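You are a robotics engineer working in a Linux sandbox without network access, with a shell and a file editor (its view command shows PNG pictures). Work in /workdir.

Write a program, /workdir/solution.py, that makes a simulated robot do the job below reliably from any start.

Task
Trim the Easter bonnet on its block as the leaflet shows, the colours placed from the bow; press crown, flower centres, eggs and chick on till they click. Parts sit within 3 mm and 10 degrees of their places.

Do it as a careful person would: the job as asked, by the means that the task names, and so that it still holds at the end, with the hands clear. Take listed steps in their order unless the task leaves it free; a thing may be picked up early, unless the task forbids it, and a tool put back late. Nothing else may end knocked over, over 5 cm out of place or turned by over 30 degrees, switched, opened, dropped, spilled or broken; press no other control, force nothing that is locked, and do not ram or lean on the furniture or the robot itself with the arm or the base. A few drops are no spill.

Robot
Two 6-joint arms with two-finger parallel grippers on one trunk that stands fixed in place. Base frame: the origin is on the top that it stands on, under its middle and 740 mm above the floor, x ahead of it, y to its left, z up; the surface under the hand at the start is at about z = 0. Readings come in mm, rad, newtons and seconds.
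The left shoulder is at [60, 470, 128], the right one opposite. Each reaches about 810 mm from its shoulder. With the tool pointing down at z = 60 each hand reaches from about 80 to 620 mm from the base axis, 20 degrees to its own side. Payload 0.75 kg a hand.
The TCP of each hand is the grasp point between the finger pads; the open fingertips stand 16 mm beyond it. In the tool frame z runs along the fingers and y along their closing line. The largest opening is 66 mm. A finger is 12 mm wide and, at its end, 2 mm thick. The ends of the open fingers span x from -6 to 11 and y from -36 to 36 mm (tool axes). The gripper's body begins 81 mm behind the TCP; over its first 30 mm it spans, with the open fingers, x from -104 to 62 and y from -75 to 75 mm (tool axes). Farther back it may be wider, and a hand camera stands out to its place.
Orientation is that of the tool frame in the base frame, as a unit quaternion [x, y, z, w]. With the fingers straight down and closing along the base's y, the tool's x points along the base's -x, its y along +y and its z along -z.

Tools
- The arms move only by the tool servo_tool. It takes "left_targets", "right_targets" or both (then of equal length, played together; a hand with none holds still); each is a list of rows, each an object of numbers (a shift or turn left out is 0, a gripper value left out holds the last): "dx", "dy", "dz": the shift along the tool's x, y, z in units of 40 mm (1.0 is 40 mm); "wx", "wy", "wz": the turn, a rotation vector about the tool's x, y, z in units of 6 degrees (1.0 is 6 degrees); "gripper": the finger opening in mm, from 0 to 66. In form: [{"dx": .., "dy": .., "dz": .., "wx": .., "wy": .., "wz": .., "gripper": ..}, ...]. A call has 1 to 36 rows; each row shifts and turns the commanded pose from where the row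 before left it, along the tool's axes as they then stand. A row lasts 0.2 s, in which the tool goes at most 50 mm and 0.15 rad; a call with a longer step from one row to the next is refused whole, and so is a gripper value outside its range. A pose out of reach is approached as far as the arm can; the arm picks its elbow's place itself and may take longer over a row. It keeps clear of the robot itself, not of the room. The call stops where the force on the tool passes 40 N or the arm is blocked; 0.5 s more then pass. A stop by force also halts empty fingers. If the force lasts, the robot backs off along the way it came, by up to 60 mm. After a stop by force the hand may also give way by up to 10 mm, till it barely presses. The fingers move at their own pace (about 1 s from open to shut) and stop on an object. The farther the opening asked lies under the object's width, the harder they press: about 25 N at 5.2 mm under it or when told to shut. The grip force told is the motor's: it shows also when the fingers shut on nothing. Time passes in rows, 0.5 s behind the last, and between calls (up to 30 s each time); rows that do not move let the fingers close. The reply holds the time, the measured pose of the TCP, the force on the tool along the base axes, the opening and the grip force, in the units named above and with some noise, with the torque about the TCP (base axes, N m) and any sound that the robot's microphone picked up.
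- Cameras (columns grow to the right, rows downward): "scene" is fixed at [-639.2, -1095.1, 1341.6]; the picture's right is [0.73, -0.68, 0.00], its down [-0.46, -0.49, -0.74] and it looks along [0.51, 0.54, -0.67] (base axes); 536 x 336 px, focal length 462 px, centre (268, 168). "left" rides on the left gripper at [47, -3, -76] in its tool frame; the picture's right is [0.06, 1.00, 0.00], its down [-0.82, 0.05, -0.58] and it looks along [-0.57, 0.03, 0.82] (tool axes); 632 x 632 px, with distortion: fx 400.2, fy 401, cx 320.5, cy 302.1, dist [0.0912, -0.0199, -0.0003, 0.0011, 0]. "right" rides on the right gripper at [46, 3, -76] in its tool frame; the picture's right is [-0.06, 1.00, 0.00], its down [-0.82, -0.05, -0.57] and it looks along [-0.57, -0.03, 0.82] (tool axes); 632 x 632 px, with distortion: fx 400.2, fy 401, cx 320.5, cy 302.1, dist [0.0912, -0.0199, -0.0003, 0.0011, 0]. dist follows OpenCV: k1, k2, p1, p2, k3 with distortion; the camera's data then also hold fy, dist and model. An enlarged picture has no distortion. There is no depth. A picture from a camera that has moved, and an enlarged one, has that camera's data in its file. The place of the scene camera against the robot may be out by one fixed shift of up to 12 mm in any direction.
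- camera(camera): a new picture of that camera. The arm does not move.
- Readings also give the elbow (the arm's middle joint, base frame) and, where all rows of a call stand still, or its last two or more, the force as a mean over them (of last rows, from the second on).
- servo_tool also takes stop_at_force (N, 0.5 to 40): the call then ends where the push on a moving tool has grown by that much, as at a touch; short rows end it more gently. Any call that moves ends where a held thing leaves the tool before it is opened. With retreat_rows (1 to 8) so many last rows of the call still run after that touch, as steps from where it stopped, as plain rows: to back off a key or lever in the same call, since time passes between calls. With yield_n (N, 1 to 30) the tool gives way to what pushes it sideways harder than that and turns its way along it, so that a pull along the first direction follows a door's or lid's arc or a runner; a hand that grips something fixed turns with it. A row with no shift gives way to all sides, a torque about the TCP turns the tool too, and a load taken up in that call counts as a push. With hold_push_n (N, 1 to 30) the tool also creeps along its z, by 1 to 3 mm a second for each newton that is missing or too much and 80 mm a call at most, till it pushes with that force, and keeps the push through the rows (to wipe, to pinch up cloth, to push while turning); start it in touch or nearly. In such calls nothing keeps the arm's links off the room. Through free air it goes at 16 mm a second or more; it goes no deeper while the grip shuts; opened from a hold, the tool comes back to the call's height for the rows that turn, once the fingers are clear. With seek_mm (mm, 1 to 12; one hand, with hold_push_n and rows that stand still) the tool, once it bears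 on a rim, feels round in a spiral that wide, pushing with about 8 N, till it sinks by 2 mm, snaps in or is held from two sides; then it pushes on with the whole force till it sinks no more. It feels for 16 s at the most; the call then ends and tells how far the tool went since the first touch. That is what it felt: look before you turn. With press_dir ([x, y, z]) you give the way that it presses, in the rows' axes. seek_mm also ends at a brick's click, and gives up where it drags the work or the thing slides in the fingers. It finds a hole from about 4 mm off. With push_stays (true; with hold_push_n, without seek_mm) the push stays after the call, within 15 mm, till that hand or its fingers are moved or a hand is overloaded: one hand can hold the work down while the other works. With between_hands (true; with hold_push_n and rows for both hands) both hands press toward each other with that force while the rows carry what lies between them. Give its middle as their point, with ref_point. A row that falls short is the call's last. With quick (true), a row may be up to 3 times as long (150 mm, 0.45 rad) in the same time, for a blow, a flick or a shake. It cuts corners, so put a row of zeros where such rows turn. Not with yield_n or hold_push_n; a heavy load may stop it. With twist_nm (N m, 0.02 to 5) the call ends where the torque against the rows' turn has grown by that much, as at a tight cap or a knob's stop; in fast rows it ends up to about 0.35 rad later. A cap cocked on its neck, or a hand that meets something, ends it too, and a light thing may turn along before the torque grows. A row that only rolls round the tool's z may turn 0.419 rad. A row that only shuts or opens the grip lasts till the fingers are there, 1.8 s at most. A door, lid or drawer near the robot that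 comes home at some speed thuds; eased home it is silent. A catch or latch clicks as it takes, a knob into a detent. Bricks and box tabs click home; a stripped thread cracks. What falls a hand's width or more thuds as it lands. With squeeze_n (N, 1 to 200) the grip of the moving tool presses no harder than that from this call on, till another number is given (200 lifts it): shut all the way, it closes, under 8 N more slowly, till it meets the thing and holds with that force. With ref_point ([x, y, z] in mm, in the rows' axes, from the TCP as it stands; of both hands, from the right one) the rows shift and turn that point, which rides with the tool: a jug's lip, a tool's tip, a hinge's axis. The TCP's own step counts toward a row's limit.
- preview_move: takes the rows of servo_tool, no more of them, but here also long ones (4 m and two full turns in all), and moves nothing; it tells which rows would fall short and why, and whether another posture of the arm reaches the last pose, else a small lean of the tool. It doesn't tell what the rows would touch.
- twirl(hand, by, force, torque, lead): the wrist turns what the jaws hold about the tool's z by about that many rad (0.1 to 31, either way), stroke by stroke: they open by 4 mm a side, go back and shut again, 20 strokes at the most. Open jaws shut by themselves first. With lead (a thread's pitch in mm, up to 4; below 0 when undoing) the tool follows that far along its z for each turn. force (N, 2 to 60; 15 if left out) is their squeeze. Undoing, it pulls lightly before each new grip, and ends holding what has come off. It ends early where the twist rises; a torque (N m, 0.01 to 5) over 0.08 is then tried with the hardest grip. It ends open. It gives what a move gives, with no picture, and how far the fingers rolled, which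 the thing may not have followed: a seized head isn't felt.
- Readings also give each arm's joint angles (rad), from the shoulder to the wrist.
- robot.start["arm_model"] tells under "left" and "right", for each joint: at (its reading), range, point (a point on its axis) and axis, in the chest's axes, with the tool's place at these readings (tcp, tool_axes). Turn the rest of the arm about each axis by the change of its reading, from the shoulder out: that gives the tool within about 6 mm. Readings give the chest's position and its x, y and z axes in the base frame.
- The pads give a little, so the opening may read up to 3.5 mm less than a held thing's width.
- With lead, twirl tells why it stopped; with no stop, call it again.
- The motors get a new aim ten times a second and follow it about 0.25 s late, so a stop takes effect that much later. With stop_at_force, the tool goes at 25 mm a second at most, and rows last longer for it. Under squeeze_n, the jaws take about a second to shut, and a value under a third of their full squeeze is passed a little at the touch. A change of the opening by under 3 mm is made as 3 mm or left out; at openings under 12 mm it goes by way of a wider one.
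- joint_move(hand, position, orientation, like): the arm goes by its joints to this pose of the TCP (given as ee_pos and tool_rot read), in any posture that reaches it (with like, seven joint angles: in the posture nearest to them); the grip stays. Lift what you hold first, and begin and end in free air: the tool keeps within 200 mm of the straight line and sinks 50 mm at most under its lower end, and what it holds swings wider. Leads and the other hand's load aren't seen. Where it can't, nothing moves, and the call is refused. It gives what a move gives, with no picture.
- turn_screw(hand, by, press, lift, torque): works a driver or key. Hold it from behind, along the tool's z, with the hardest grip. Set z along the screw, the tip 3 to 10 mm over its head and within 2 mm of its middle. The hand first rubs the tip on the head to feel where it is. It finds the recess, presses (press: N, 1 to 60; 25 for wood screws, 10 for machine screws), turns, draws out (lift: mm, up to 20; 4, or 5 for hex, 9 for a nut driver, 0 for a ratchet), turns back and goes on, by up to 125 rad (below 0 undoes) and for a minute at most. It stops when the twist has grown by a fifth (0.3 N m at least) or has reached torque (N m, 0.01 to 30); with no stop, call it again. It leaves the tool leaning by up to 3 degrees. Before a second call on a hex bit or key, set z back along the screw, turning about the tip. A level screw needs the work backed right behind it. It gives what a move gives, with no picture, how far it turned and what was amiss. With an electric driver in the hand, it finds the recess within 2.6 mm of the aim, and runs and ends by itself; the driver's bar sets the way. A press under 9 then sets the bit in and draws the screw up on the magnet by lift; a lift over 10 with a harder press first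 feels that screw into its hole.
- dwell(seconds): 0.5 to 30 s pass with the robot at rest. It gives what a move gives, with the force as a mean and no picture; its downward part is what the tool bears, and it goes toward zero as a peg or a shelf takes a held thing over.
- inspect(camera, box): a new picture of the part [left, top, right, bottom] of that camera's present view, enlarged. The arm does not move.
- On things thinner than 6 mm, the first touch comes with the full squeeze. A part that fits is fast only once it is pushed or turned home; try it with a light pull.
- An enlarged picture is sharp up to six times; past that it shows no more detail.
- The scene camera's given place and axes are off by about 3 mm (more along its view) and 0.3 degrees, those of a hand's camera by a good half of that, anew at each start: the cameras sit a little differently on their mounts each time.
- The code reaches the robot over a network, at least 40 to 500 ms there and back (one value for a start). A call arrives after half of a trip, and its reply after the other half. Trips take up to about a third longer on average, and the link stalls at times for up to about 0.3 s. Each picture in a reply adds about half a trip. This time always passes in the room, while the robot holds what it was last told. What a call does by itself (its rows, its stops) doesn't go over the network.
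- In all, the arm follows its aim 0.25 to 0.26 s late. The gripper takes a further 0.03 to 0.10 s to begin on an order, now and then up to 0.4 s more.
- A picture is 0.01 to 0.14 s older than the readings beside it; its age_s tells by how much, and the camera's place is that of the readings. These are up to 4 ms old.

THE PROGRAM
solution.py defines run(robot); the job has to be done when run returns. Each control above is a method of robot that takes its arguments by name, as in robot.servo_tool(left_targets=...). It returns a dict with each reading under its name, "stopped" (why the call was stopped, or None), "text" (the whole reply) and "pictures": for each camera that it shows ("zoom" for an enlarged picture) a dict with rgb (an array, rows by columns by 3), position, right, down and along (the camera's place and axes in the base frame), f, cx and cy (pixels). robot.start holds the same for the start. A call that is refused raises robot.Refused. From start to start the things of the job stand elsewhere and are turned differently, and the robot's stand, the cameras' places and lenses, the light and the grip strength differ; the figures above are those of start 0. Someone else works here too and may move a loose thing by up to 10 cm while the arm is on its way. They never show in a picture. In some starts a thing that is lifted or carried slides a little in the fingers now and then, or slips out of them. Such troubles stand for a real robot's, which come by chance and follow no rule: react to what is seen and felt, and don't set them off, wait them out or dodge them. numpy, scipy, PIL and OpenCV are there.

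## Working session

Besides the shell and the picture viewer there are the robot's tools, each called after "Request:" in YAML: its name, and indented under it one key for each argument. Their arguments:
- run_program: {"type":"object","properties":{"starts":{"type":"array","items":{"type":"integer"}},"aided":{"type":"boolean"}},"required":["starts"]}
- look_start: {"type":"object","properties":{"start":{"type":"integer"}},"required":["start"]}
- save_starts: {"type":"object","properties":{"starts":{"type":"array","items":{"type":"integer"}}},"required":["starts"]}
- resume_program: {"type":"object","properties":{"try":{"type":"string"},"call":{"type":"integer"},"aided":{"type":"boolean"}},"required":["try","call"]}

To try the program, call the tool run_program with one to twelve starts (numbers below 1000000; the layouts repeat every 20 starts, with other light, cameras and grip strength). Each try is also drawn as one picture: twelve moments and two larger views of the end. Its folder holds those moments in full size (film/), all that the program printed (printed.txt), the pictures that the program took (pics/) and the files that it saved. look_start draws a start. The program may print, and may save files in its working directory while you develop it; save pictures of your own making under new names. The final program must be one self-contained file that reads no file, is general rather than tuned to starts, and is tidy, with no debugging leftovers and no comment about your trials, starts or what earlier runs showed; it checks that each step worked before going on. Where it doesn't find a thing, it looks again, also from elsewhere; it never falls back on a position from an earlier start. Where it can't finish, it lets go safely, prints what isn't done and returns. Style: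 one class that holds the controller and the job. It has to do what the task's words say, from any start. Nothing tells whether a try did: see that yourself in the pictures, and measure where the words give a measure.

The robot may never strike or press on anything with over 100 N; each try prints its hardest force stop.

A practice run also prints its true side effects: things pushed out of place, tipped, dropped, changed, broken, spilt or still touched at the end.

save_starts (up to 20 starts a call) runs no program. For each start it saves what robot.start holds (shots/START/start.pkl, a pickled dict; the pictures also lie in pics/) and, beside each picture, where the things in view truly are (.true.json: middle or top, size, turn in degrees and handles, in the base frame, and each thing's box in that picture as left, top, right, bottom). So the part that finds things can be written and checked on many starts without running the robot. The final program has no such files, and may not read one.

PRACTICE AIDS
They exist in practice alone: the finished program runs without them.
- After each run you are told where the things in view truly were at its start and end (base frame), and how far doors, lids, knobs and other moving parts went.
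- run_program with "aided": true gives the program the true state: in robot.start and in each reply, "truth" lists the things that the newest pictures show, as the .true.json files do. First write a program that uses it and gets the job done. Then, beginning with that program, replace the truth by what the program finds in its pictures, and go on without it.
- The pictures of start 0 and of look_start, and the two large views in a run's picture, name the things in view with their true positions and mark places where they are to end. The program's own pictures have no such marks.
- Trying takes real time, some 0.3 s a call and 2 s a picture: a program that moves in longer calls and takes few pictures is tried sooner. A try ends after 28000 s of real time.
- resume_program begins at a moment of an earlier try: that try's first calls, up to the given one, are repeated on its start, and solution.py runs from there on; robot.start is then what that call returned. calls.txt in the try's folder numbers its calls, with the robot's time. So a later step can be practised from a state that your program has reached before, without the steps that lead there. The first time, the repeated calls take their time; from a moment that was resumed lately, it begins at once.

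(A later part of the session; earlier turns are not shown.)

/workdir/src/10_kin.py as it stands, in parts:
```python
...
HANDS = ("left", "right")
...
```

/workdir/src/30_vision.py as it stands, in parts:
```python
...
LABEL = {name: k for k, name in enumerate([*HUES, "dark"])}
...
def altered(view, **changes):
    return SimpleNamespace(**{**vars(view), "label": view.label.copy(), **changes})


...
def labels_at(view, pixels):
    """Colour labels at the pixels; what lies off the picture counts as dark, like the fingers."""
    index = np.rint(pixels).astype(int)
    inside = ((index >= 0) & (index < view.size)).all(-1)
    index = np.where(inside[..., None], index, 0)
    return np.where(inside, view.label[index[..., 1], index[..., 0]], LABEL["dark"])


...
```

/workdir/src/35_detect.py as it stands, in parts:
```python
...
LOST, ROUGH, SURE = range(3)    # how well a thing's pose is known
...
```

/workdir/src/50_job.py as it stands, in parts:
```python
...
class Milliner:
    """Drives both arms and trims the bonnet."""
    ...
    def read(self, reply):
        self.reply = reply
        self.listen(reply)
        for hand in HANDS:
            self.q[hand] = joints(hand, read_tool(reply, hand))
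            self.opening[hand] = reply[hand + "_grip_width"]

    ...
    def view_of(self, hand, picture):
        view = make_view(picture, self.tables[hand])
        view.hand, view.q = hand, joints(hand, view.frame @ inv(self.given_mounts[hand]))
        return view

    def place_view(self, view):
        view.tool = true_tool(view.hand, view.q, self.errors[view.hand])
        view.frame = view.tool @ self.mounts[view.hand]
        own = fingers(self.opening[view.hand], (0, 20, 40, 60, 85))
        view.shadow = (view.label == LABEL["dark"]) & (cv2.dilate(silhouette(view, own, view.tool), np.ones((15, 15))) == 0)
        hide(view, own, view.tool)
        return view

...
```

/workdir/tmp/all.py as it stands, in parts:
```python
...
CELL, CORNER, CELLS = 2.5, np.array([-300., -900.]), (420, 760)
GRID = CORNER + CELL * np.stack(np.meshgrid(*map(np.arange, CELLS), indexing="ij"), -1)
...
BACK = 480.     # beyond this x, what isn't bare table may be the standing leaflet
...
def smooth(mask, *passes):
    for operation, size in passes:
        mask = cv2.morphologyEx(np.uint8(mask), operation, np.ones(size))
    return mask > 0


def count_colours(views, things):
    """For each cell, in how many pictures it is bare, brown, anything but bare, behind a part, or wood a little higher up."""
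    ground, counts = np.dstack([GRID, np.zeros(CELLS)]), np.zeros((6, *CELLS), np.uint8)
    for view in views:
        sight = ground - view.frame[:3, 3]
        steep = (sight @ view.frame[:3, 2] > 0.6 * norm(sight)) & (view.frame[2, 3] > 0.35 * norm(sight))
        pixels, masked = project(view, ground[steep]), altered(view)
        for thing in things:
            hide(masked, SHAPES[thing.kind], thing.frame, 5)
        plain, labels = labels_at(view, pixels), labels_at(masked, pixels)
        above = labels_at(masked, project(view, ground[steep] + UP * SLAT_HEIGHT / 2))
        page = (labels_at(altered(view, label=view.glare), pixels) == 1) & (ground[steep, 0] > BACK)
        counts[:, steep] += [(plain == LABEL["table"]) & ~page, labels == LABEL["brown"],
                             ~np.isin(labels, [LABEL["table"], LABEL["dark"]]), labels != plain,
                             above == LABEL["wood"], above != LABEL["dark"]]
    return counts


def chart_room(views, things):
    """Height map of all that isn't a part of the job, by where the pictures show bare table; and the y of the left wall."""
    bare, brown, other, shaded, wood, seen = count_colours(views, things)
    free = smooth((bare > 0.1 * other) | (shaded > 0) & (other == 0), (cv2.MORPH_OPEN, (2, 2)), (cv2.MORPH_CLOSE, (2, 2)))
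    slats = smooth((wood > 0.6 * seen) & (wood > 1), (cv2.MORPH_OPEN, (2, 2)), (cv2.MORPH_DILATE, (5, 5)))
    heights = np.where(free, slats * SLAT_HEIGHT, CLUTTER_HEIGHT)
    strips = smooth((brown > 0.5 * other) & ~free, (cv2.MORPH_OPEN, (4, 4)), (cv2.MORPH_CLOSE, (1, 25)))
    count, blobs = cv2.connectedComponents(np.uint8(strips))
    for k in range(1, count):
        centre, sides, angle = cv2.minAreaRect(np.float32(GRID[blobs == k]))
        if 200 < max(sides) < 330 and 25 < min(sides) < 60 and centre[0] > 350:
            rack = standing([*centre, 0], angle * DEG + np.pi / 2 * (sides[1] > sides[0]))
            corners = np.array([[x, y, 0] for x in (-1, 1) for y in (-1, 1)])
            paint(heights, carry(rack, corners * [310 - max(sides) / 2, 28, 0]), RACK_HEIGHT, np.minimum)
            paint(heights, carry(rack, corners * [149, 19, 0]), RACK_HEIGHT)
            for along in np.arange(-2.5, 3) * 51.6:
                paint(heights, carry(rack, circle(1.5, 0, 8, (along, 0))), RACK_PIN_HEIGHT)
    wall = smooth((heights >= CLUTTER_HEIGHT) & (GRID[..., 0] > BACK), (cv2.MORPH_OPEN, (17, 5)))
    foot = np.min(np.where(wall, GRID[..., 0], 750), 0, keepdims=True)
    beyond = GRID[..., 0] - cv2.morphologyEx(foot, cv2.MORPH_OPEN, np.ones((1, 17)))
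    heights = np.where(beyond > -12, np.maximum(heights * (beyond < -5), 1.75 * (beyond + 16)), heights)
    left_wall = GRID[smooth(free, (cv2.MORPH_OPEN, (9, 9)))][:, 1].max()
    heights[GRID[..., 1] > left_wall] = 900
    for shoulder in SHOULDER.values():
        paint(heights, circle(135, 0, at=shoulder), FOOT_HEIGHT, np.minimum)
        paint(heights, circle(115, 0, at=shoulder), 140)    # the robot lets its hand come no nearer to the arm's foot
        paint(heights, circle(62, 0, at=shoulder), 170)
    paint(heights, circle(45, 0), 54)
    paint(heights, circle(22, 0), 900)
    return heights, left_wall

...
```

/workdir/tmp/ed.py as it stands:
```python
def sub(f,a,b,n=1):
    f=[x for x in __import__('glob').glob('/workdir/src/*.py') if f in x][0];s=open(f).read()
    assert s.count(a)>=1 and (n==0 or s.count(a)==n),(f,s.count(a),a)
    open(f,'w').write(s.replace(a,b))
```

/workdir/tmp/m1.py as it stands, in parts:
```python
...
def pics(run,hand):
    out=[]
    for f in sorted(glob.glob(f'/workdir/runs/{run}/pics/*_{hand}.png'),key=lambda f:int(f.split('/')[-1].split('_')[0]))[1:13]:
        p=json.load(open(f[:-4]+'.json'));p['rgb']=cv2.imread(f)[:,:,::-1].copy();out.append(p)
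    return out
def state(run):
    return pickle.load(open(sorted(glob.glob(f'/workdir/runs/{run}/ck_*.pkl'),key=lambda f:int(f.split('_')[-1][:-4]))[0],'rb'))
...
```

View /workdir/tmp/m.png

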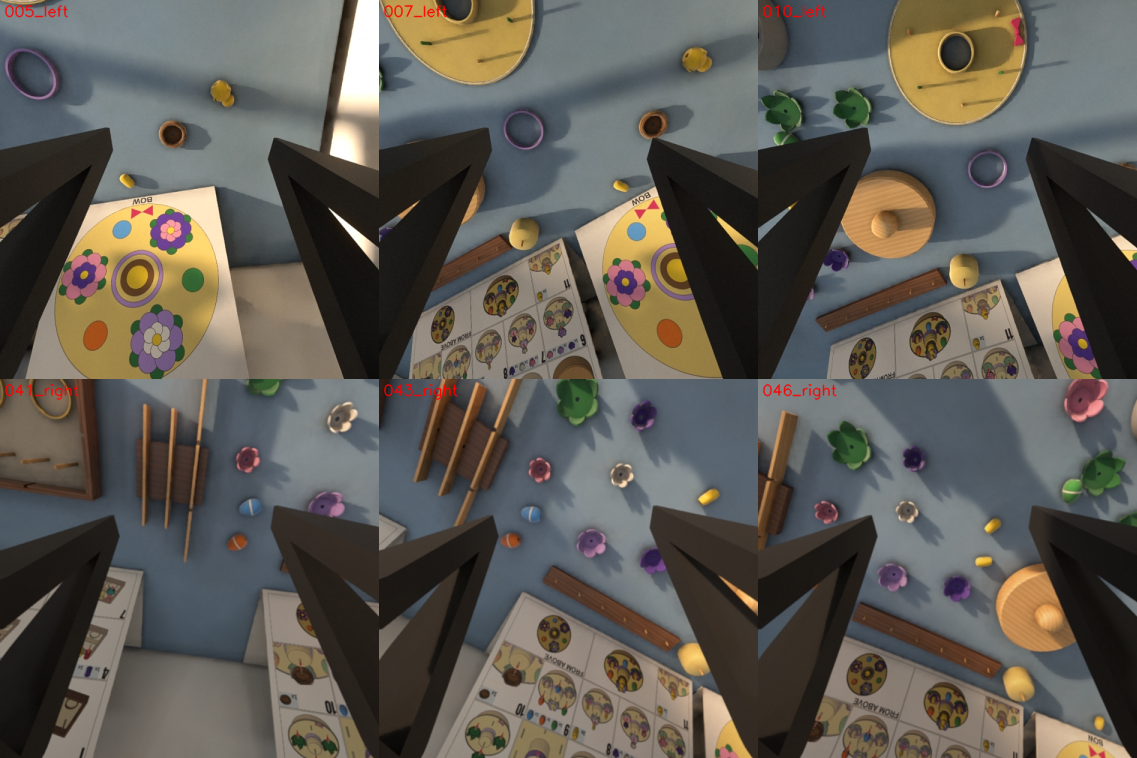

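```bash
cd /workdir && sed -n 1,110p src/30_vision.py; grep -n "def leeway" -A16 src/*.py | head -40
```

```text
# ---------------------------------------------------------------- pictures

TABLE_RGB = np.array([106., 122., 133.])
SHADES = 16     # steps to a grey level in a kept picture
# Stretches of log(red / green) and log(blue / green), counted from the table's, that each colour covers.
HUES = {"table": (-0.03, 0.02, 0.03, -0.03), "white": (0.14, -0.12, 0.2, -0.2), "blue": (-0.085, 0.09, -0.36, 0.23),
        "purple": (0.28, 0.36, 0.48, 0.72), "lilac": (0.25, 0.1, 0.36, 0.29), "pink": (0.42, 0., 0.68, 0.07),
        "red": (0.95, 0.15, 1.25, 0.35), "orange": (0.66, -0.58, 0.8, -0.92), "brown": (0.37, -0.24, 0.5, -0.42),
        "wood": (0.36, -0.42, 0.5, -0.62), "straw": (0.23, -0.43, 0.29, -0.7), "gold": (0.3, -0.92, 0.32, -1.3),
        "green": (-0.1, -0.34, -0.5, -0.59), "lime": (-0.28, -0.56, -0.47, -0.7)}
LABEL = {name: k for k, name in enumerate([*HUES, "dark"])}
AKIN = {"green": ["lime"], "lime": ["green"], "wood": ["brown"], "brown": ["wood"]}
# What rims, stripes and shaded sides look like.
FRINGE = {"straw": ["white"], "gold": ["straw"], "wood": ["straw"], "orange": ["brown", "red", "white"], "blue": ["white"],
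          "lime": ["white"], "lilac": ["pink"], "purple": ["lilac"]}


def hue_table(burnt):
    """The nearest colour for each hue; where the picture's red is burnt out, a pixel may be redder than it seems."""
    grid = np.stack(np.meshgrid(*[np.arange(-160, 160) / 100] * 2, indexing="ij"), -1)
    away = []
    for name, ends in HUES.items():
        start, span = np.array(ends[:2]), np.subtract(ends[2:], ends[:2])
        off = grid - start - np.clip((grid - start) @ span / (span @ span), 0, 1)[..., None] * span
        off[..., 0] /= np.where(burnt & (off[..., 0] < 0), 5, 1)
        away.append(norm(off) + (burnt and name in ("blue", "purple", "brown", "wood", "green", "lime")))
    return np.argmin(away, 0).astype(np.uint8)


HUE_TABLES = np.array([hue_table(False), hue_table(True)])


def table_colour(pictures):
    """The table's colour in one camera's pictures: the most common bluish tint between the picture's top and the fingers."""
    pixels = np.vstack([cv2.blur(p["rgb"], (5, 5))[:200:4, ::4].reshape(-1, 3) for p in pictures]).astype(float)
    pixels = pixels[(pixels.mean(1) > 0.6 * np.median(pixels.mean(1))) & (pixels.max(1) < 248)]
    blue = np.log((pixels[:, 2] + 8) / (pixels[:, 0] + 8))
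    return np.median(pixels[np.abs(blue - np.percentile(blue, 80)) < 0.08], 0)


def given_frame(picture):
    left, _, right = np.linalg.svd(np.array([picture["right"], picture["down"], picture["along"]], float).T)
    return pose(picture["position"], left @ right)


def make_view(picture, table):
    rgb = cv2.GaussianBlur(picture["rgb"].astype(np.float32), (0, 0), 0.7) * np.float32(TABLE_RGB / table)
    log = np.log(cv2.GaussianBlur(rgb, (0, 0), 0.7) + 8) - np.float32(np.log(TABLE_RGB + 8))
    red, blue = log[..., 0] - log[..., 1], log[..., 2] - log[..., 1]
    burnt = cv2.blur(picture["rgb"], (3, 3)) > 242
    label = HUE_TABLES[(burnt[..., 0].astype(int), *np.clip(np.array([red, blue]) * 100 + 160.5, 0, 319).astype(int))]
    label[(label <= LABEL["white"]) & (log.mean(2) < -0.8)] = LABEL["dark"]
    return SimpleNamespace(rgb=np.uint16(rgb * SHADES), label=label, glare=burnt.all(-1), frame=given_frame(picture),
                           size=np.array(label.shape[::-1]), focal=np.array([picture["f"], picture.get("fy", picture["f"])]),
                           centre=np.array([picture["cx"], picture["cy"]]) - 0.5,
                           dist=np.array(picture.get("dist", np.zeros(5)), float))


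def altered(view, **changes):
    return SimpleNamespace(**{**vars(view), "label": view.label.copy(), **changes})


def project(view, points):
    local = (points - view.frame[:3, 3]) @ view.frame[:3, :3]
    x, y = np.moveaxis(local[..., :2] / np.maximum(local[..., 2:], 1.), -1, 0)
    k1, k2, p1, p2 = view.dist[:4]
    r2 = np.minimum(x * x + y * y, 2.)
    gain = 1 + k1 * r2 + k2 * r2 * r2
    return np.stack([x * gain + 2 * p1 * x * y + p2 * (r2 + 2 * x * x),
                     y * gain + 2 * p2 * x * y + p1 * (r2 + 2 * y * y)], -1) * view.focal + view.centre


def at_height(view, pixel, z):
    """Where the ray through a pixel meets the level z; None if it doesn't."""
    matrix = np.array([[view.focal[0], 0, view.centre[0]], [0, view.focal[1], view.centre[1]], [0, 0, 1]])
    ray = view.frame[:3, :3] @ np.r_[cv2.undistortPoints(np.array([[pixel]], float), matrix, view.dist)[0, 0], 1]
    return view.frame[:3, 3] + ray * (z - view.frame[2, 3]) / ray[2] if ray[2] < -0.2 * norm(ray) else None


def colours_at(view, pixels):
    """The picture's colours at these rows of pixels."""
    return cv2.remap(view.rgb, *np.moveaxis(np.float32(pixels), -1, 0), cv2.INTER_LINEAR, None, cv2.BORDER_REPLICATE) / SHADES


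def labels_at(view, pixels):
    """Colour labels at the pixels; what lies off the picture counts as dark, like the fingers."""
    index = np.rint(pixels).astype(int)
    inside = ((index >= 0) & (index < view.size)).all(-1)
    index = np.where(inside[..., None], index, 0)
    return np.where(inside, view.label[index[..., 1], index[..., 0]], LABEL["dark"])


def is_colour(labels, colour, fringe=False):
    names = [colour, *AKIN.get(colour, []), *(FRINGE.get(colour, []) if fringe else [])]
    return np.isin(np.arange(len(LABEL)), [LABEL[name] for name in names])[labels]


def outline(view, solids, frame):
    """Points of the part, with their picture normals, along the outline that convex solids have together."""
    points, normals, pixels, polygons = [], [], [], []
    for solid in solids:
        flat = project(view, carry(frame, solid))
        hull = cv2.convexHull(flat.astype(np.float32), returnPoints=False)[:, 0]
        after = np.roll(hull, -1)
        side = flat[after] - flat[hull]
        length = norm(side) + 1e-9
        inside = (np.abs(flat - view.size / 2) < view.size).all(1)
        ends = np.r_[0, np.cumsum(length * (inside[hull] & inside[after]) + 1e-9)]
        count = int(np.clip(ends[-1] / 3, 8, 240))
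        walked = (np.arange(count) + 0.5) * ends[-1] / count
src/40_space.py:136:def leeway_in(room, tools, balls):
src/40_space.py-137-    """How far the balls on a tool at these poses stay off all things and the table, which fingertips may come near."""
src/40_space.py-138-    if len(tools) > 1000:
src/40_space.py-139-        return np.concatenate([leeway_in(room, tools[k:k + 1000], balls) for k in range(0, len(tools), 1000)])
src/40_space.py-140-    points = carry(tools, balls[:, :3])
src/40_space.py-141-    return np.minimum(clearance(room, points, balls[:, 3]), np.min(points[..., 2] - balls[:, 3] + 5 * (balls[:, 3] < 3), -1))
src/40_space.py-142-
src/40_space.py-143-
--
src/45_grips.py:65:def leeway(hand, q, wall):
src/45_grips.py-66-    """How far the arm is from its joints' limits, or (at 250 mm to the rad) from the trunk and the wall on the left."""
src/45_grips.py-67-    shoulder, way = SHOULDER[hand][:2], np.stack([np.cos(q[..., 0]), np.sin(q[..., 0])], -1)
src/45_grips.py-68-    elbow = UPPER_ARM[2] * np.sin(q[..., 1])
src/45_grips.py-69-    wrist = elbow + UPPER_ARM[0] * np.cos(q[..., 1]) + FOREARM * np.sin(q[..., 1] + q[..., 2])
src/45_grips.py-70-    by_trunk = norm(shoulder + way * np.minimum(-way @ shoulder, wrist)[..., None]) - 75
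src/45_grips.py-71-    by_wall = wall - shoulder[1] - np.maximum(elbow * way[..., 1], wrist * way[..., 1]) - 50
src/45_grips.py-72-    by_limits = np.minimum(q - JOINT_LOW, JOINT_HIGH - q).min(-1)
src/45_grips.py-73-    return np.nan_to_num(np.minimum(by_limits, np.minimum(by_trunk, by_wall) / 250), nan=-1)
src/45_grips.py-74-
src/45_grips.py-75-
src/45_grips.py-76-def lean_of(tools):
src/45_grips.py-77-    return np.pi - tilt(tools)
src/45_grips.py-78-
src/45_grips.py-79-
src/45_grips.py-80-def between(start, end, count=9):
src/45_grips.py-81-    step = gap(end, start)
--
src/50_job.py:94:    def leeway(self, q, hand=None):
src/50_job.py-95-        """Below zero, these joint angles are out of reach."""
src/50_job.py-96-        return leeway(hand or self.hand, q, self.wall)
src/50_job.py-97-
src/50_job.py-98-    def near(self, tool):
src/50_job.py-99-        """Joint angles for that pose, with the tool leaning outward as much as it takes to reach it."""
src/50_job.py-100-        axis = np.cross(tool[:3, 3] - SHOULDER[self.hand], UP)
src/50_job.py-101-        q = self.solve(np.array([nudged(tool, np.r_[0, 0, 0, axis / norm(axis) * lean * DEG]) for lean in range(0, 30, 3)]))
src/50_job.py-102-        return q[np.argmax(np.minimum(self.leeway(q), 0.04))]
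src/50_job.py-103-
src/50_job.py-104-    def play(self, aims, opening=None, may_stop=False, **options):
src/50_job.py-105-        """Send the working arm's aim through these poses, one a row. False if it was stopped, where that may be."""
src/50_job.py-106-        hand, ends, aims = self.hand, [self.command[self.hand], *aims], []
```

```bash
cd /workdir && cat src/60_plan.py src/65_handle.py
```

```text
    # ------------------------------------------------------------ planning

    def effort(self, hand, tools, openings, room):
        """What it costs the hand to work at these poses: near its limits, leaning, close to things or where it has failed."""
        cost, able = np.full(len(tools), np.inf), np.flatnonzero(lean_of(tools) < MAX_LEAN)
        openings = np.broadcast_to(openings, len(tools))[able]
        spare = np.minimum(*(self.leeway(self.solve(shifted(tools[able], UP * lift), hand), hand) for lift in (0, HOVER + 10)))
        for opening in np.unique(openings[spare > 0.04]):
            mine = (spare > 0.04) & (openings == opening)
            chosen = tools[able[mine]]
            free = leeway_in(room, chosen, hand_balls(opening))
            crowding = np.where(free > -room.give, 5 * np.exp(-free / 2), np.inf)
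            cost[able[mine]] = 0.4 / spare[mine] + 3 * lean_of(chosen) ** 2 + crowding
        for tool in (tool for which, tool in self.failed if which == hand):
            cost += 5 * np.exp(-(norm(tools[:, :3, 3] - tool[:3, 3]) / 20) ** 2 - (angle_between(tools, tool) / 0.4) ** 2)
        return cost

    def room_for(self, thing, hollow=False):
        """All that is in the way of taking the part: not what lies in it, nor the flowers that it lies in."""
        nested = (other for other in self.things if rides(thing, other) or rides(other, thing))
        return self.room(thing, *nested, hollow=hollow, give=4.5 + min(thing.misses, 6))

    def takings(self, thing, frame):
        """For each hand, the grips on the part in that pose, its width in them and their cost; of a held part, its hold."""
        if thing is self.held and frame is thing.frame:
            return {self.hand: ((frame @ inv(thing.hold))[None], np.array([thing.width]), np.zeros(1))}
        tools, widths = grips(thing.kind, frame)
        room, options = self.room_for(thing), {}
        lifts = np.array([0, 3, 6] if frame is thing.frame and tilt(frame) > 0.5 else [0])
        end_on = (np.abs((tools[:, :3, 2] - 0.47 * tools[:, :3, 0]) @ frame[:3, 2]) > 0.95) * (tilt(frame) > 1)
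        for hand in HANDS:
            costs = np.array([self.effort(hand, shifted(tools, UP * lift), astride(widths), room) + lift ** 2 / 3
                              for lift in lifts])
            cost = costs.min(0) + 2 * end_on + 0.3 * (hand != self.hand)
            options[hand] = shifted(tools, np.outer(lifts[costs.argmin(0)], UP)), widths, cost
        return options

    def best_move(self, thing, frame, goals, onward, room, seating=False):
        """The cheapest way to take the part from that pose and put it at one of the goals, each with its onward cost."""
        best = SimpleNamespace(cost=np.inf)
        for hand, (tools, widths, taking) in self.takings(thing, frame).items():
            able = np.flatnonzero(taking < best.cost)
            puts = goals[:, None] @ inv(frame) @ tools[able]
            cost = self.effort(hand, puts.reshape(-1, 4, 4), np.tile(astride(widths[able], 5), len(goals)), room)
            cost = cost.reshape(puts.shape[:2]) + taking[able] + np.reshape(onward, (-1, 1))
            cost += 0.1 * np.arccos(np.clip(np.sum(puts[..., :3, 1] * tools[able, :3, 1], -1), -1, 1))
            if seating:
                cost += np.where(lean_of(puts) < SEAT_LEAN + 0.1 * bool(self.held), 10 * lean_of(puts) ** 2, np.inf)
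            if cost.size and cost.min() < best.cost:
                goal, k = np.unravel_index(cost.argmin(), cost.shape)
                best = SimpleNamespace(cost=cost.min(), hand=hand, tool=tools[able[k]], width=widths[able[k]], goal=goals[goal],
                                       seating=seating)
        return best

    def free_spots(self, thing, count=7):
        """Open places on the table, away from the bonnet but near to it and to the part."""
        spots = np.array([[x, y, 0.] for x in range(110, 480, 15) for y in range(-330, 560, 15)])
        room, block = self.room(thing), self.the("block").frame[:3, 3]
        free = np.minimum(clearance(room, spots[:, None]), norm(spots - block) - 105)
        score = np.minimum(free, 75) - 0.07 * (norm(spots - block) + norm(spots - thing.frame[:3, 3]))
        chosen = []
        for k in np.argsort(-score):
            if free[k] >= min(SHAPES[thing.kind].radius + 12, free.max()) and all(norm(spots[k] - spot) > 90 for spot in chosen):
                chosen.append(spots[k])
        return np.array(chosen[:count])

    def stack(self, step):
        """The cups that are on this step's pin, from the bottom up."""
        cups = [thing for thing in self.things if thing.step and thing.step[1] == step[1] and thing.kind in (*CUPS, "nest")]
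        return sorted(cups, key=lambda thing: thing.frame[2, 3])

    def seat(self, step, like=None):
        """Where the step's part belongs; of the poses that are right, the one most like the given one."""
        brim = self.the("brim")
        frame = seat_of(step, brim.frame if brim.step else pose(self.the("block").frame[:3, 3] + UP * BLOCK_TOP))
        return frame if like is None else most_like(variants(step[0][0], frame), like)

    def plan(self, thing, step):
        """The part's next move: to its seat if it is due, else upright onto the table, else to lie better than it does."""
        kind, due = thing.kind, thing.sort == step[0]
        step = next(own for own in [step, *STEPS] if own[0] == thing.sort)
        seats, room, seat_room = variants(kind, self.seat(step)), self.room(thing), self.room(thing, *self.stack(step))
        moves = [self.best_move(thing, thing.frame, seats, 0, seat_room, True)] if due else []
        if moves and moves[0].cost < (np.inf if kind == "brim" else 12):
            return moves[0]
        spots, yaws = self.free_spots(thing), np.arange(24) * np.pi / 12
        onward = [6 + min(self.best_move(thing, standing(spot, 0), seats, 0, seat_room, True).cost, 25) for spot in spots]
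        uprights = np.array([standing(spot, yaws) for spot in spots])
        moves.append(self.best_move(thing, thing.frame, uprights.reshape(-1, 4, 4), np.repeat(onward, len(yaws)), room))
        if min(move.cost for move in moves) > 30 and tilt(thing.frame) > 0.5:
            for k in np.argsort(onward)[:3]:
                if kind in ROLLING:
                    goals = tipped(kind, thing.frame, LYING[kind], spots[k], yaws[::2])
                    later = [6 + self.best_move(thing, goal, uprights[k], onward[k], room).cost for goal in goals]
                else:
                    tips = np.linspace(0.4, tilt(thing.frame), 6)
                    tips = np.array([80, 90, 100, 112]) * DEG if upturned(kind, thing.frame) else tips
                    goals = tipped(kind, thing.frame, tips, spots[k], yaws[::2, None]).reshape(-1, 4, 4)
                    later = onward[k] + 10 + 12 * tilt(goals) + 60 * np.maximum(tilt(goals) - np.pi / 2, 0) * (kind in CUPS)
                moves.append(self.best_move(thing, thing.frame, goals, later, room))
        self.note("plan", np.array([move.cost for move in moves]))
        return min(moves, key=lambda move: move.cost)

    def plan_nudge(self, thing):
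        """The cheapest stroke of a hand's shut fingers that pushes the part toward open ground."""
        form, place = SHAPES[thing.kind], middle(thing.kind, thing.frame)
        size, floor = max(form.radius, form.height / 2), max(levels(thing.kind, thing.frame).min(), 0)
        full, solid, hollow = self.room(), self.room_for(thing), self.room_for(thing, True)
        rots = downward(np.arange(12)[:, None] * np.pi / 6, np.array([0, 25, 45]) * DEG).reshape(-1, 3, 3)
        options = []
        for way, (back, ahead) in product(circle(1, 0, 24), ((size + 7, 30), (size + 7, 60), (60, 60))):
            track = place + np.outer(np.linspace(10, ahead, 5), way)
            tight = max(0, min(form.radius, form.height / 2) - 3 - clearance(hollow, track))
            gain = min(clearance(solid, track[-1:]) - size, 25) - 5 * tight
            tips = np.r_[place[:2], floor + 6] + np.outer(np.linspace(-back, ahead - size, 6), way)
            tools = pose(tips[:, None] - rots @ FINGERTIP, rots)
            for hand in HANDS:
                costs = self.effort(hand, tools[1:].reshape(-1, 4, 4), 0, hollow).reshape(5, -1).max(0)
                costs += self.effort(hand, tools[0], 0, full)
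                options.append(SimpleNamespace(cost=costs.min() - gain, hand=hand, ends=tools[[0, -1], costs.argmin()]))
        self.note("nudge", *[(o.cost, place, o.hand, gap(o.ends[1], o.ends[0])[:3], lean_of(o.ends[0]) / DEG) for o in [min(options, key=lambda option: option.cost)]][0])
        return min(options, key=lambda option: option.cost)

    # ------------------------------------------------------------ handling

    def pick(self, thing, move):
        """Look at the part from close by and take hold of it. False if it wasn't as expected."""
        def grip_on_it():
            return most_like(grips(thing.kind, thing.frame)[0], move.tool)

        self.use(move.hand)
        tool, lift = move.tool, UP * (move.tool[2, 3] - grip_on_it()[2, 3])
        above = UP * (np.max(posts_of(thing)[:1 if thing.kind == "crown" else None, 3]) + 6 - carry(tool, FINGERTIP[None])[0, 2])
        self.travel(self.near(shifted(tool, UP * (110 if thing.kind == "brim" else HOVER))), astride(move.width))
        for stage in range(4):
            if not self.refit(thing):
                return False
            aimed, tool = tool, shifted(grip_on_it(), lift)
            if norm(gap(tool, move.tool)[:3]) > 12:
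                return False
            if stage and norm(gap(tool, aimed)[:2]) < 1:
                break
            self.settle(shifted(tool, above), tolerance=0.7)
        left = self.alight(tool, 2.5 * upturned(thing.kind, thing.frame))
        if left > 3 + (len(self.failed) > 1) or not self.refit(thing):
            self.note("not down", left)
            return False
        self.grip(SOFT.get(thing.kind, 0) * move.width)
        self.note("gripped", thing.kind, left, self.opening[self.hand], self.reply[self.hand + "_finger_force"], gap(self.tool(), tool)[:3])
        if not (0.6 if thing.kind in SOFT else 0.85) * move.width - 2 < self.opening[self.hand] < move.width + 4:
            self.set_fingers(astride(move.width), 2)
            return False
        self.held, thing.hold, thing.hold_quality, thing.width = thing, inv(self.tool()) @ thing.frame, 0.7, move.width
        thing.hold[1, 3] -= middle(thing.kind, thing.hold)[1]
        self.clicked = False
        return True

    def nudge(self, thing, stroke):
        """Push a part that can't be gripped where it lies."""
        start, end = stroke.ends
        self.failed.append((stroke.hand, start))
        self.use(stroke.hand)
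        self.travel(self.near(shifted(start, UP * HOVER)))
        self.grip()
        self.settle(shifted(start, UP * 25), tolerance=1.5)
        thing.known = ROUGH
        if self.lower(start) < 5:
            thing.frame = shifted(thing.frame, 0.5 * gap(end, start)[:3])
            self.glide(end, 4, may_stop=True)
            self.glide(start, 8)
        self.rise(HOVER)

    def spread(self, opening):
        """Open the fingers that far. False if something holds them back."""
        self.set_fingers(opening, 2)
        return self.opening[self.hand] > min(opening, WIDEST) - 2

    def let_go(self, seated):
        """Open the fingers a little and draw them off upward; where they jam in the flower around, let go from higher up."""
        self.relax()
        thing, self.held, start = self.held, None, self.tool()
        thing.frame, thing.known = start @ thing.hold, ROUGH
        nested = seated and thing.kind in ("large", "small", "centre")
        opening = max(self.opening[self.hand] + 4.5, thing.width + 3.5)
        for lift in (3, 6, 9, 0):
            if self.spread(opening) and nested:
                self.rise(12, 4)
                nested = not self.spread(opening + 8)
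            if not nested or not lift:
                break
            self.note("JAMMED", self.opening[self.hand], opening)
            self.glide(start, 4)
            self.grip()
            self.glide(shifted(start, UP * lift))
        self.rise(start[2, 3] + (HOVER if seated else 35) - self.tool()[2, 3], 7)

    def put(self, goal):
        """Set the held part down on the table."""
        thing = self.held
        self.travel(self.near(shifted(goal, UP * 25) @ inv(thing.hold)))
        if thing.known == SURE:
            self.check_hold(self.look())
        tool = goal @ inv(thing.hold)
        if lean_of(tool) > MAX_LEAN + 0.1:
            return
        self.settle(shifted(tool, UP * 8), tolerance=5)
        left = self.lower(tool, 1.)
        self.note("put", left, gap(self.tool() @ thing.hold, goal) * [1, 1, 1, 57, 57, 57])
        steady = thing.known == SURE and left < 3 and tilt(goal) < 0.01 and thing.kind != "chick"
        self.let_go(seated=False)
        if steady:
            thing.frame, thing.known = standing([*thing.frame[:2, 3], 0], heading(thing.frame[:3, 0])), SURE

    def set_down(self):
        """Lay the held part on the table, however it sits in the fingers."""
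        thing, spots = self.held, self.free_spots(self.held)
        tools = pose(spots + UP * 60, downward(heading(spots - SHOULDER[self.hand])))
        tool = tools[np.argmin(self.effort(self.hand, tools, WIDEST, self.room()))]
        fall = min(levels(thing.kind, tool @ thing.hold).min(), carry(tool, FINGERTIP[None])[0, 2] - 3)
        self.put(shifted(tool @ thing.hold, -UP * fall))

    def sighting(self, tool, point):
        """The tool's pose, shifted sideways so that its camera sees the point past what it holds."""
        camera, ray = (tool @ self.mounts[self.hand])[:3, 3], tool[:3, 2] - 0.1 * tool[:3, 0]
        return shifted(tool, point - camera - ray * (point[2] - camera[2]) / ray[2])

    def slip_on(self, step, goal):
        """Bring the held part over its pin or post and lower it to its seat. False if it doesn't get there."""
        thing, (height, tip, _) = self.held, SEATS[self.held.kind]
        on_brim, clear, views = thing.kind != "brim", tip - height, []
        misses = sum(norm((tool @ thing.hold - goal)[:3, 3]) < 8 for _, tool in self.failed)
        aside = spin(2, 2.4 * misses)[:, 0] * np.clip(misses - 1, 0, 1.5)

        def seat(lift):
            return shifted(self.seat(step, goal), UP * lift + aside * (lift > 0))

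        def over(lift):
            return seat(lift) @ inv(thing.hold)

        for stage in range(2):
            if stage:
                self.travel(self.near(over(clear + 20)))
                self.glide(over(clear + 10))
            else:
                tools = [over(clear + lift) for lift in np.arange(max(23, CROWN_PIN_TOP + 9 - tip), 100, 8)]
                outlooks = np.array([self.near(self.sighting(tool, seat(clear)[:3, 3]) if on_brim else tool) for tool in tools])
                self.travel(outlooks[np.argmax(np.minimum(self.headroom(outlooks), 12))])
            views.append(self.look())
            self.check_hold(views[-1])
            if on_brim and not self.check_bonnet(views) and stage:
                self.the("block").known = ROUGH
                return False
            if lean_of(over(0)) > SEAT_LEAN + 0.15:
                return False
        self.check_below(views[0], step)
        self.settle(over(clear + 5), thing.hold[:3, 3])
        self.failed.append((self.hand, over(0)))
        self.lower(over(clear - 8))
        self.check_hold(self.look())
        off = gap(self.tool() @ thing.hold, seat(clear - 8))
        self.note("entered", off * [1, 1, 1, 57, 57, 57], self.reply[self.hand + "_force"])
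        if off[2] < 4 and norm(off[3:5]) < 0.15:
            left = self.lower(over(0), 1.5) if thing.kind != "chick" else 0
            self.note("lowered", left, gap(self.tool(), over(0)) * [1, 1, 1, 57, 57, 57], self.reply[self.hand + "_force"])
            if left < 3.5 or self.clicked:
                self.failed.pop()
                return True
        self.rise(over(clear + 15)[2, 3] - self.tool()[2, 3], 5)
        if not on_brim:
            self.the("block").known = ROUGH
        return False

    def press(self, sideways):
        """Push straight down, harder and harder, till there is a click; give up if the hand slides off sideways by that much."""
        start, hand = self.tool(), self.hand
        q, aim = self.q[hand], joints(hand, self.command[hand])
        levers = links(hand, q + np.eye(6) / 1000)[0][:, 2, 3] - links(hand, q)[0][2, 3]
        for force in range(3, 40, 3):
            moved = gap(self.tool(), start)
            if self.clicked or self.reply[hand + "_force"][2] > 32 or moved[2] < -10 or norm(moved[:2]) > sideways:
                break
            if not self.play(links(hand, aim + force * SAG * levers)[0][None], may_stop=True):
                break
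            self.note("press", gap(self.tool(), start)[:3], self.reply[self.hand + "_force"])

    def tap(self, thing, step):
        """Press the part on its pin home with the fingertips. True if it clicked."""
        point, opening = CLICKING[thing.kind]
        rots = downward(np.arange(24)[:, None] * np.pi / 12, LEANS[[0, 1, 3]]).reshape(-1, 3, 3)

        def tools():
            return pose(carry(thing.frame, point[None]) - rots @ FINGERTIP, rots)

        room = self.room(thing, *self.stack(step))
        costs = [self.effort(hand, tools(), opening, room) + 10 * lean_of(tools()) ** 2 + (hand != self.hand) for hand in HANDS]
        side, k = np.unravel_index(np.argmin(costs), np.shape(costs))
        self.failed.append((HANDS[side], tools()[k]))
        self.use(HANDS[side])
        self.travel(self.near(shifted(tools()[k], UP * HOVER)))
        self.refit(thing)
        self.set_fingers(opening, 2, squeeze_n=200)
        self.settle(shifted(tools()[k], UP * 5), tolerance=0.7)
        self.lower(tools()[k], 1.)
        self.press(5)
        self.relax()
        self.rise(35)
        return self.clicked

    # ------------------------------------------------------------ the steps

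    def undone(self):
        return [step for step in STEPS if all(thing.step != step for thing in self.things)] + self.checks

    def tick_off(self, thing, step):
        thing.frame, thing.step, thing.known = self.seat(step, thing.frame), step, SURE
        self.failed, self.clicked = [], False
        if thing.kind == "brim":
            self.the("block").known = ROUGH
        self.note("DONE", step)

    def next_part(self, step):
        """The part to deal with next: a lost one, one astray by the bonnet, else the step's own or what lies in that."""
        block = self.the("block").frame[:3, 3]
        loose = [thing for thing in self.things if not thing.step and thing.kind != "block"]
        own = [thing for thing in loose if thing.sort == step[0]]
        urgent = [thing for thing in loose if thing.known == LOST
                  and (thing.sort == step[0] or 3 * thing.sweeps <= len(self.failed))]
        urgent += [thing for thing in loose if thing.known != LOST and thing.kind != "brim"
                   and norm((middle(thing.kind, thing.frame) - block)[:2]) < 95 + SHAPES[thing.kind].radius]
        thing = urgent[0] if urgent else own[0] if len(own) == 1 else min(own, key=lambda thing: self.plan(thing, step).cost)
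        return next((other for other in loose if LOST not in (thing.known, other.known) and rides(other, thing)), thing)

    def fetch(self, step):
        """With empty hands, do what the step calls for next: look for its part, press it home, free it or pick it up."""
        thing = self.next_part(step)
        if thing.known != SURE:
            return self.locate(thing)
        if thing.sort == step[0] and self.in_place(thing, step):
            if thing.kind not in CLICKING or self.clicked or any(self.tap(thing, step) for _ in range(2)):
                return self.tick_off(thing, step)
        move = self.plan(thing, step)
        self.note("move", step, thing.sort, move.cost, *([move.hand, move.seating, lean_of(move.tool) / DEG, tilt(move.goal) / DEG] if move.cost < np.inf else []), middle(thing.kind, thing.frame), tilt(thing.frame) / DEG)
        thing.misses += 1
        if (move.cost > 90 or thing.misses % 5 == 0) and (stroke := self.plan_nudge(thing)).cost < max(move.cost, 60):
            return self.nudge(thing, stroke)
        if move.cost == np.inf:
            thing.known = ROUGH
            raise RuntimeError(f"the {thing.sort[1]} {thing.kind} can't be reached")
        self.failed.append((move.hand, move.tool))
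        if self.pick(thing, move):
            self.rise(30)
            self.check_hold(self.look())
            self.failed.pop()
            thing.misses = 0
        else:
            thing.known = ROUGH
            self.rise(35)

    def deliver(self, step):
        """Seat the held part, or put it down where it can be taken better."""
        thing = self.held
        move = self.plan(thing, step) if thing.known == SURE == self.the("block").known else None
        if move is None or move.cost == np.inf:
            self.set_down()
        elif not move.seating:
            self.put(move.goal)
        elif self.slip_on(step, move.goal):
            if thing.kind in CLICKING and thing.kind != "chick" and not self.clicked:
                self.grip()
                self.press(3)
            self.let_go(seated=True)
            if self.clicked if thing.kind in CLICKING else thing.kind == "brim" or self.check_seat(thing, step):
                self.tick_off(thing, step)

    def straighten(self, step):
        """Look the finished flower over, and turn back the lowest of its layers that has been twisted."""
        stack = self.stack(step)[::-1]
        view = self.look_at(stack[0].frame[:3, 3], 180, wish=-UP)
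        if not self.check_bonnet([view]):
            self.the("block").known = ROUGH
            return
        twisted = [(thing, back) for thing in stack if abs(back := self.twist(view, thing)) > 7 * DEG]
        if not twisted:
            self.checks, self.failed = self.checks[1:], []
            return
        thing, back = twisted[-1]
        move = self.best_move(thing, thing.frame, self.seat(thing.step, thing.frame)[None], 0, self.room(*stack), True)
        if move.cost == np.inf:
            raise RuntimeError(f"the {thing.sort[1]} {thing.kind} can't be reached")
        self.failed.append((move.hand, move.tool))
        if self.pick(thing, move):
            self.glide(thing.frame @ pose(rot=spin(2, back)) @ inv(thing.frame) @ self.tool(), 6)
            self.let_go(seated=True)
        else:
            self.rise(35)

    def advance(self):
        """Take the next action toward the first step that isn't done."""
        step = self.undone()[0]
        if self.held:
            self.deliver(step)
        elif self.the("block").known != SURE:
            self.review()
        elif step in self.checks:
            self.straighten(step)
        else:
            self.fetch(step)

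    def withdraw(self):
        """Put down what is held, and bring the hand up out of the way."""
        if self.held:
            self.set_down()
        self.travel(lookout(self.hand, *HOME), WIDEST)

    def recover(self):
        """After a mishap, feel whether the part is still in the fingers, and draw the hand up."""
        thing = self.held
        if thing and (self.clicked or thing.step):
            self.let_go(seated=True)
        elif thing:
            self.set_fingers(0, 8)
            if self.opening[self.hand] < 0.4 * thing.width:
                self.held, thing.frame, thing.known = None, self.tool() @ thing.hold, LOST
                self.set_fingers(astride(thing.width, 4), 2)
        if self.leeway(self.q[self.hand]) < 0:
            self.sink(-50, 10, may_stop=True)
        elif self.tool()[2, 3] < 200:
            self.rise(30)
        if self.held and thing.known == SURE:
            self.check_hold(self.look())

    def attempt(self, action):
        """Carry out the action, after recovering from an earlier mishap. False if there is a new one."""
        try:
            if self.mishap:
                self.mishap = None
                self.recover()
            action()
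        except MISHAPS + (self.robot.Refused,) as mishap:
            self.note("MISHAP", mishap, self.held and self.held.sort, self.tool()[:3, 3])
            self.mishap = str(mishap) or "an error"
        return not self.mishap

    def work(self):
        """Go through the steps till all are done or one has had all its tries; at the end the hands are empty and clear."""
        if any(self.attempt(self.survey) for _ in range(3)):
            spent = Counter()
            while (steps := self.undone()) and spent[steps[0]] < (PATIENCE if steps[0] in STEPS else 12):
                spent[steps[0]] += 1 if self.attempt(self.advance) else 3
            any(self.attempt(self.withdraw) for _ in range(5))
        if self.mishap:
            print("Stopped:", self.mishap)
        for (kind, colour), _ in self.undone():
            print(f"Not done: the {colour} {kind} isn't in its place.")


def run(robot):
    Milliner(robot).work()
```

```bash
cd /workdir && cat runs/073_start109/pics/005_left.json | head -c 900; echo; cat tmp/m1.py | head -30; cat tmp/ed.py; cat mk.sh; nproc
```

```text
{"position": [319.6, 420.8, 391.0], "right": [0.1117, 0.9937, 0.0089], "down": [0.8856, -0.1037, 0.4527], "along": [0.4508, -0.0427, -0.8916], "f": 400.2, "cx": 320.5, "cy": 302.1, "fy": 401.0, "dist": [0.0912, -0.0199, -0.0003, 0.0011, 0], "model": "radial", "age_s": 0.017}
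import sys,glob,json,pickle,re
exec(''.join(open(f).read() for f in sorted(glob.glob('/workdir/src/*.py'))))
np.set_printoptions(precision=2,suppress=True,linewidth=200)
def pics(run,hand):
    out=[]
    for f in sorted(glob.glob(f'/workdir/runs/{run}/pics/*_{hand}.png'),key=lambda f:int(f.split('/')[-1].split('_')[0]))[1:13]:
        p=json.load(open(f[:-4]+'.json'));p['rgb']=cv2.imread(f)[:,:,::-1].copy();out.append(p)
    return out
def state(run):
    return pickle.load(open(sorted(glob.glob(f'/workdir/runs/{run}/ck_*.pkl'),key=lambda f:int(f.split('_')[-1][:-4]))[0],'rb'))
def med(run,hand):
    P=pics(run,hand);t=table_colour(P);V=[make_view(p,t) for p in P]
    return altered(V[0],rgb=np.uint16(np.median([v.rgb for v in V],0))),V
def draw(view,form,frame):
    im=np.clip(view.rgb[:,:,::-1]/SHADES*1.5,0,255).astype(np.uint8)
    for u in project(view,carry(frame,outline(view,form.solids[None],frame)[0])): cv2.circle(im,tuple(int(v+.5) for v in u),0,(0,0,255),-1)
    return im
if __name__=='__main__':
    for run in sys.argv[1:]:
        d=state(run);ims=[]
        for hand in HANDS:
            v,V=med(run,hand);print(run,hand,gap(d['mounts'][hand],d['given_mounts'][hand])[:3])
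            for m in ('given_mounts','mounts'): ims.append(draw(altered(v,frame=d[m][hand]),fingers(66),pose())[150:500])
        cv2.imwrite('/workdir/tmp/m.png',np.vstack([np.hstack(ims[:2]),np.hstack(ims[2:])]))
def sub(f,a,b,n=1):
    f=[x for x in __import__('glob').glob('/workdir/src/*.py') if f in x][0];s=open(f).read()
    assert s.count(a)>=1 and (n==0 or s.count(a)==n),(f,s.count(a),a)
    open(f,'w').write(s.replace(a,b))
#!/bin/bash
cd /workdir; cat src/*.py devjob.py $1 > solution.py; python -m py_compile solution.py
2
```

```bash
cd /workdir && cp -r src old/src_i && python - <<'E'
exec(open('tmp/ed.py').read())
sub('40_','''    """For each cell, in how many pictures it is bare, brown, anything but bare, behind a part, or wood a little higher up."""
    ground, counts = np.dstack([GRID, np.zeros(CELLS)]), np.zeros((6, *CELLS), np.uint8)''',
'''    """For each cell, in how many pictures it is bare, pale, brown, not bare, behind a part, or wood a little higher up."""
    ground, counts = np.dstack([GRID, np.zeros(CELLS)]), np.zeros((7, *CELLS), np.uint8)''')
sub('40_','''        page = (labels_at(altered(view, label=view.glare), pixels) == 1) & (ground[steep, 0] > BACK)
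        counts[:, steep] += [(plain == LABEL["table"]) & ~page, labels == LABEL["brown"],
''','''        far = ground[steep, 0] > BACK
        page = (labels_at(altered(view, label=view.glare), pixels) == 1) & far
        counts[:, steep] += [(plain == LABEL["table"]) & ~page, (labels == LABEL["white"]) & ~far, labels == LABEL["brown"],
''')
sub('40_','''    bare, brown, other, shaded, wood, seen = count_colours(views, things)
    free = smooth((bare > 0.1 * other) | (shaded > 0) & (other == 0), (cv2.MORPH_OPEN, (2, 2)), (cv2.MORPH_CLOSE, (2, 2)))
''','''    bare, pale, brown, other, shaded, wood, seen = count_colours(views, things)
    free = smooth((bare > 0.1 * other) | (shaded > 0) & (other == pale), (cv2.MORPH_OPEN, (2, 2)), (cv2.MORPH_CLOSE, (2, 2)))
''')
sub('40_','''    left_wall = GRID[smooth(free, (cv2.MORPH_OPEN, (9, 9)))][:, 1].max()
''','''    _, areas = cv2.connectedComponents(np.uint8(smooth(free, (cv2.MORPH_OPEN, (9, 9)))))
    left_wall = GRID[areas == np.bincount(areas[areas > 0]).argmax()][:, 1].max()
''')
E
cat > tmp/mp.py <<'E'
# redo the map from a run's survey pictures with its checkpoint
import sys
sys.argv,runs=sys.argv[:1],sys.argv[1:]
exec(open('/workdir/tmp/m1.py').read().split("if __name__")[0])
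ims=[]
for run in runs:
    d=state(run);m=Milliner.__new__(Milliner);m.__dict__.update(d);m.opening={h:66. for h in HANDS}
    views=[m.place_view(m.view_of(h,p)) for h in HANDS for p in pics(run,h)]
    h,w=chart_room(views,[t for t in m.things if t.known!=LOST]);print(run,w,d['wall'],((h>0)!=(d['heights']>0))[120:330,200:600].sum(),flush=True)
    ims.append(np.hstack([cv2.applyColorMap(np.uint8(np.clip(x/140*255,0,255)),cv2.COLORMAP_JET)[::-1,::-1][40:320] for x in (d['heights'],h)]))
cv2.imwrite('tmp/m.png',np.vstack(ims))
E
python tmp/mp.py 073_start109 073_start100 073_start101 073_start102 073_start103
```

```text
073_start109 632.5 860.0 210
073_start100 590.0 590.0 12
073_start101 587.5 587.5 6
073_start102 640.0 640.0 2
073_start103 737.5 737.5 0
```

View /workdir/tmp/m.png

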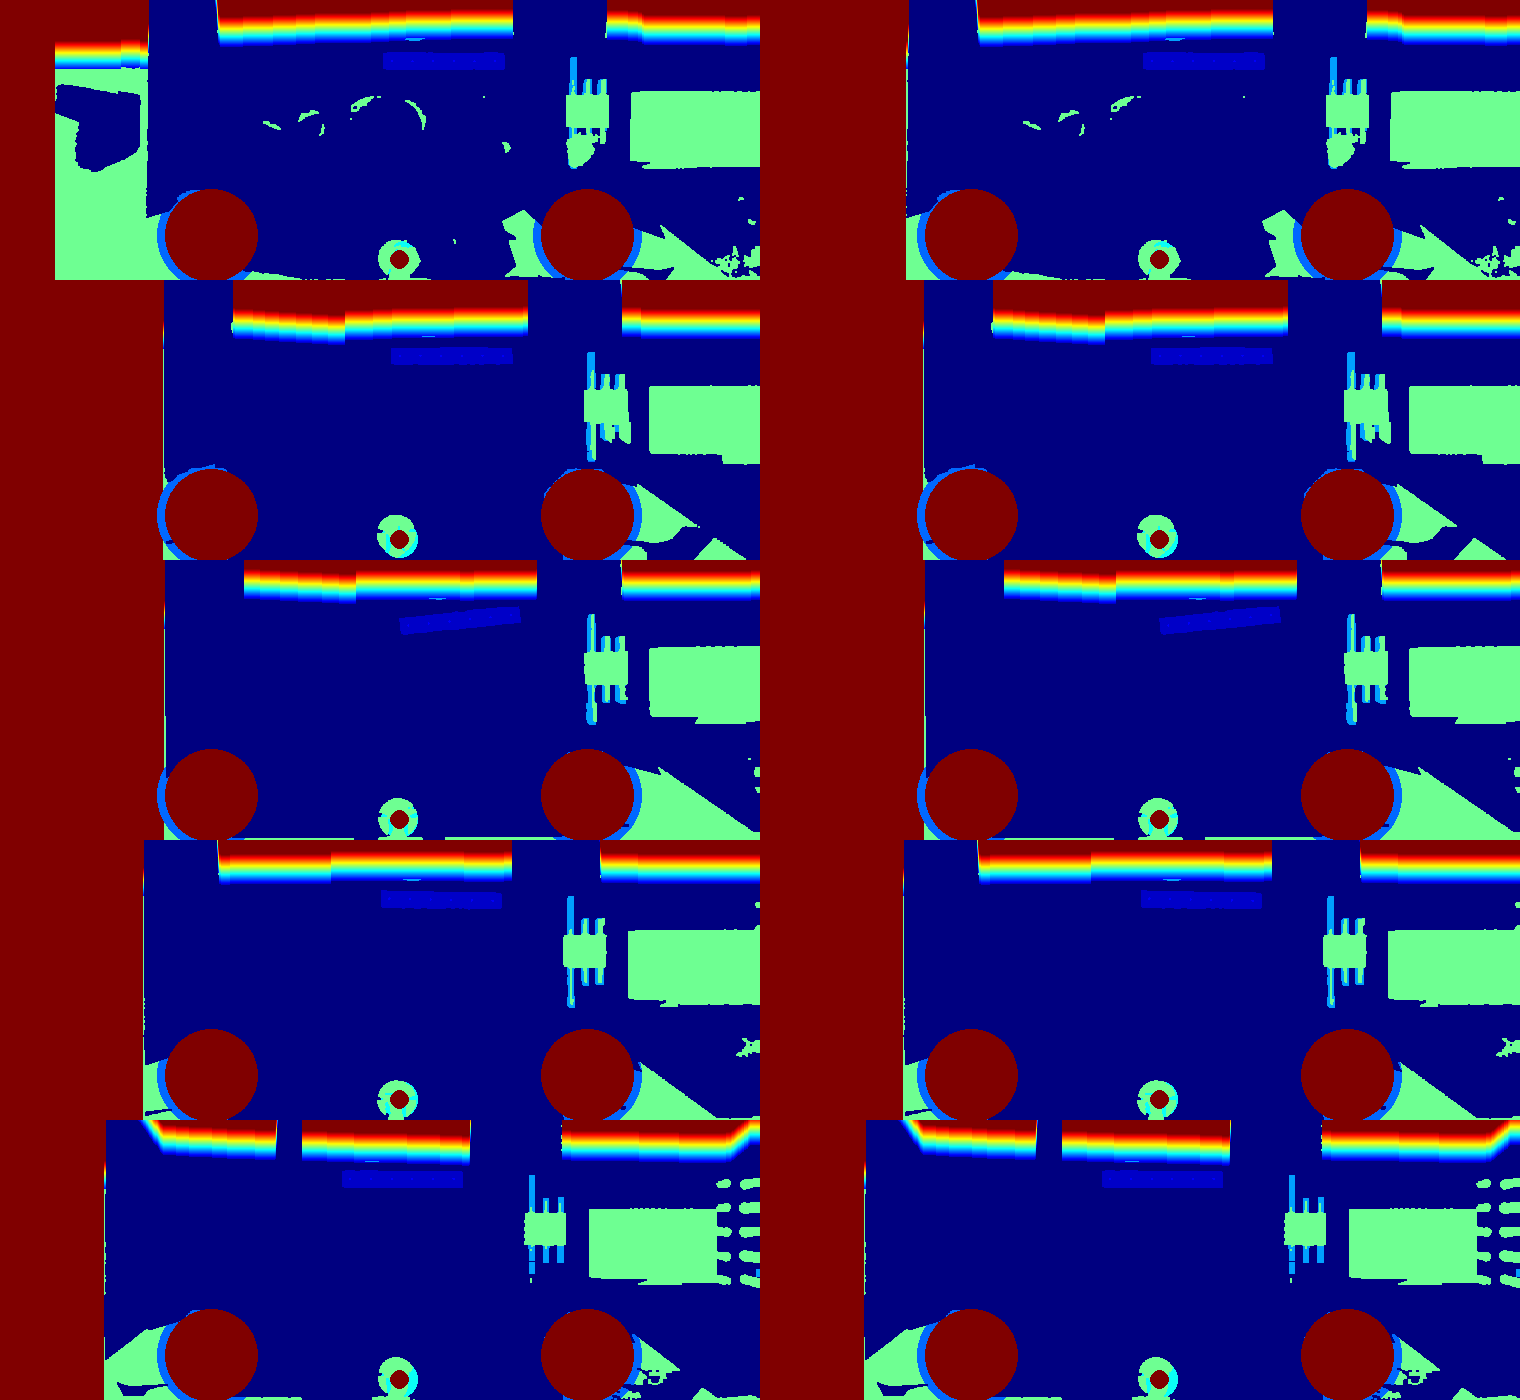

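```bash
cd /workdir && python - <<'E'
exec(open('tmp/ed.py').read())
sub('40_','''    free = smooth((bare > 0.1 * other) | (shaded > 0) & (other == pale), (cv2.MORPH_OPEN, (2, 2)), (cv2.MORPH_CLOSE, (2, 2)))
''','''    by_parts = smooth(shaded > 0, (cv2.MORPH_DILATE, (9, 9))) & (other == pale)
    free = smooth((bare > 0.1 * other) | by_parts, (cv2.MORPH_OPEN, (2, 2)), (cv2.MORPH_CLOSE, (2, 2)))
''')
E
python tmp/mp.py 073_start109 073_start104 073_start105 073_start106 073_start107
```

```text
073_start109 632.5 860.0 210
073_start104 635.0 635.0 0
073_start105 735.0 735.0 0
073_start106 740.0 740.0 29
073_start107 832.5 832.5 22
```

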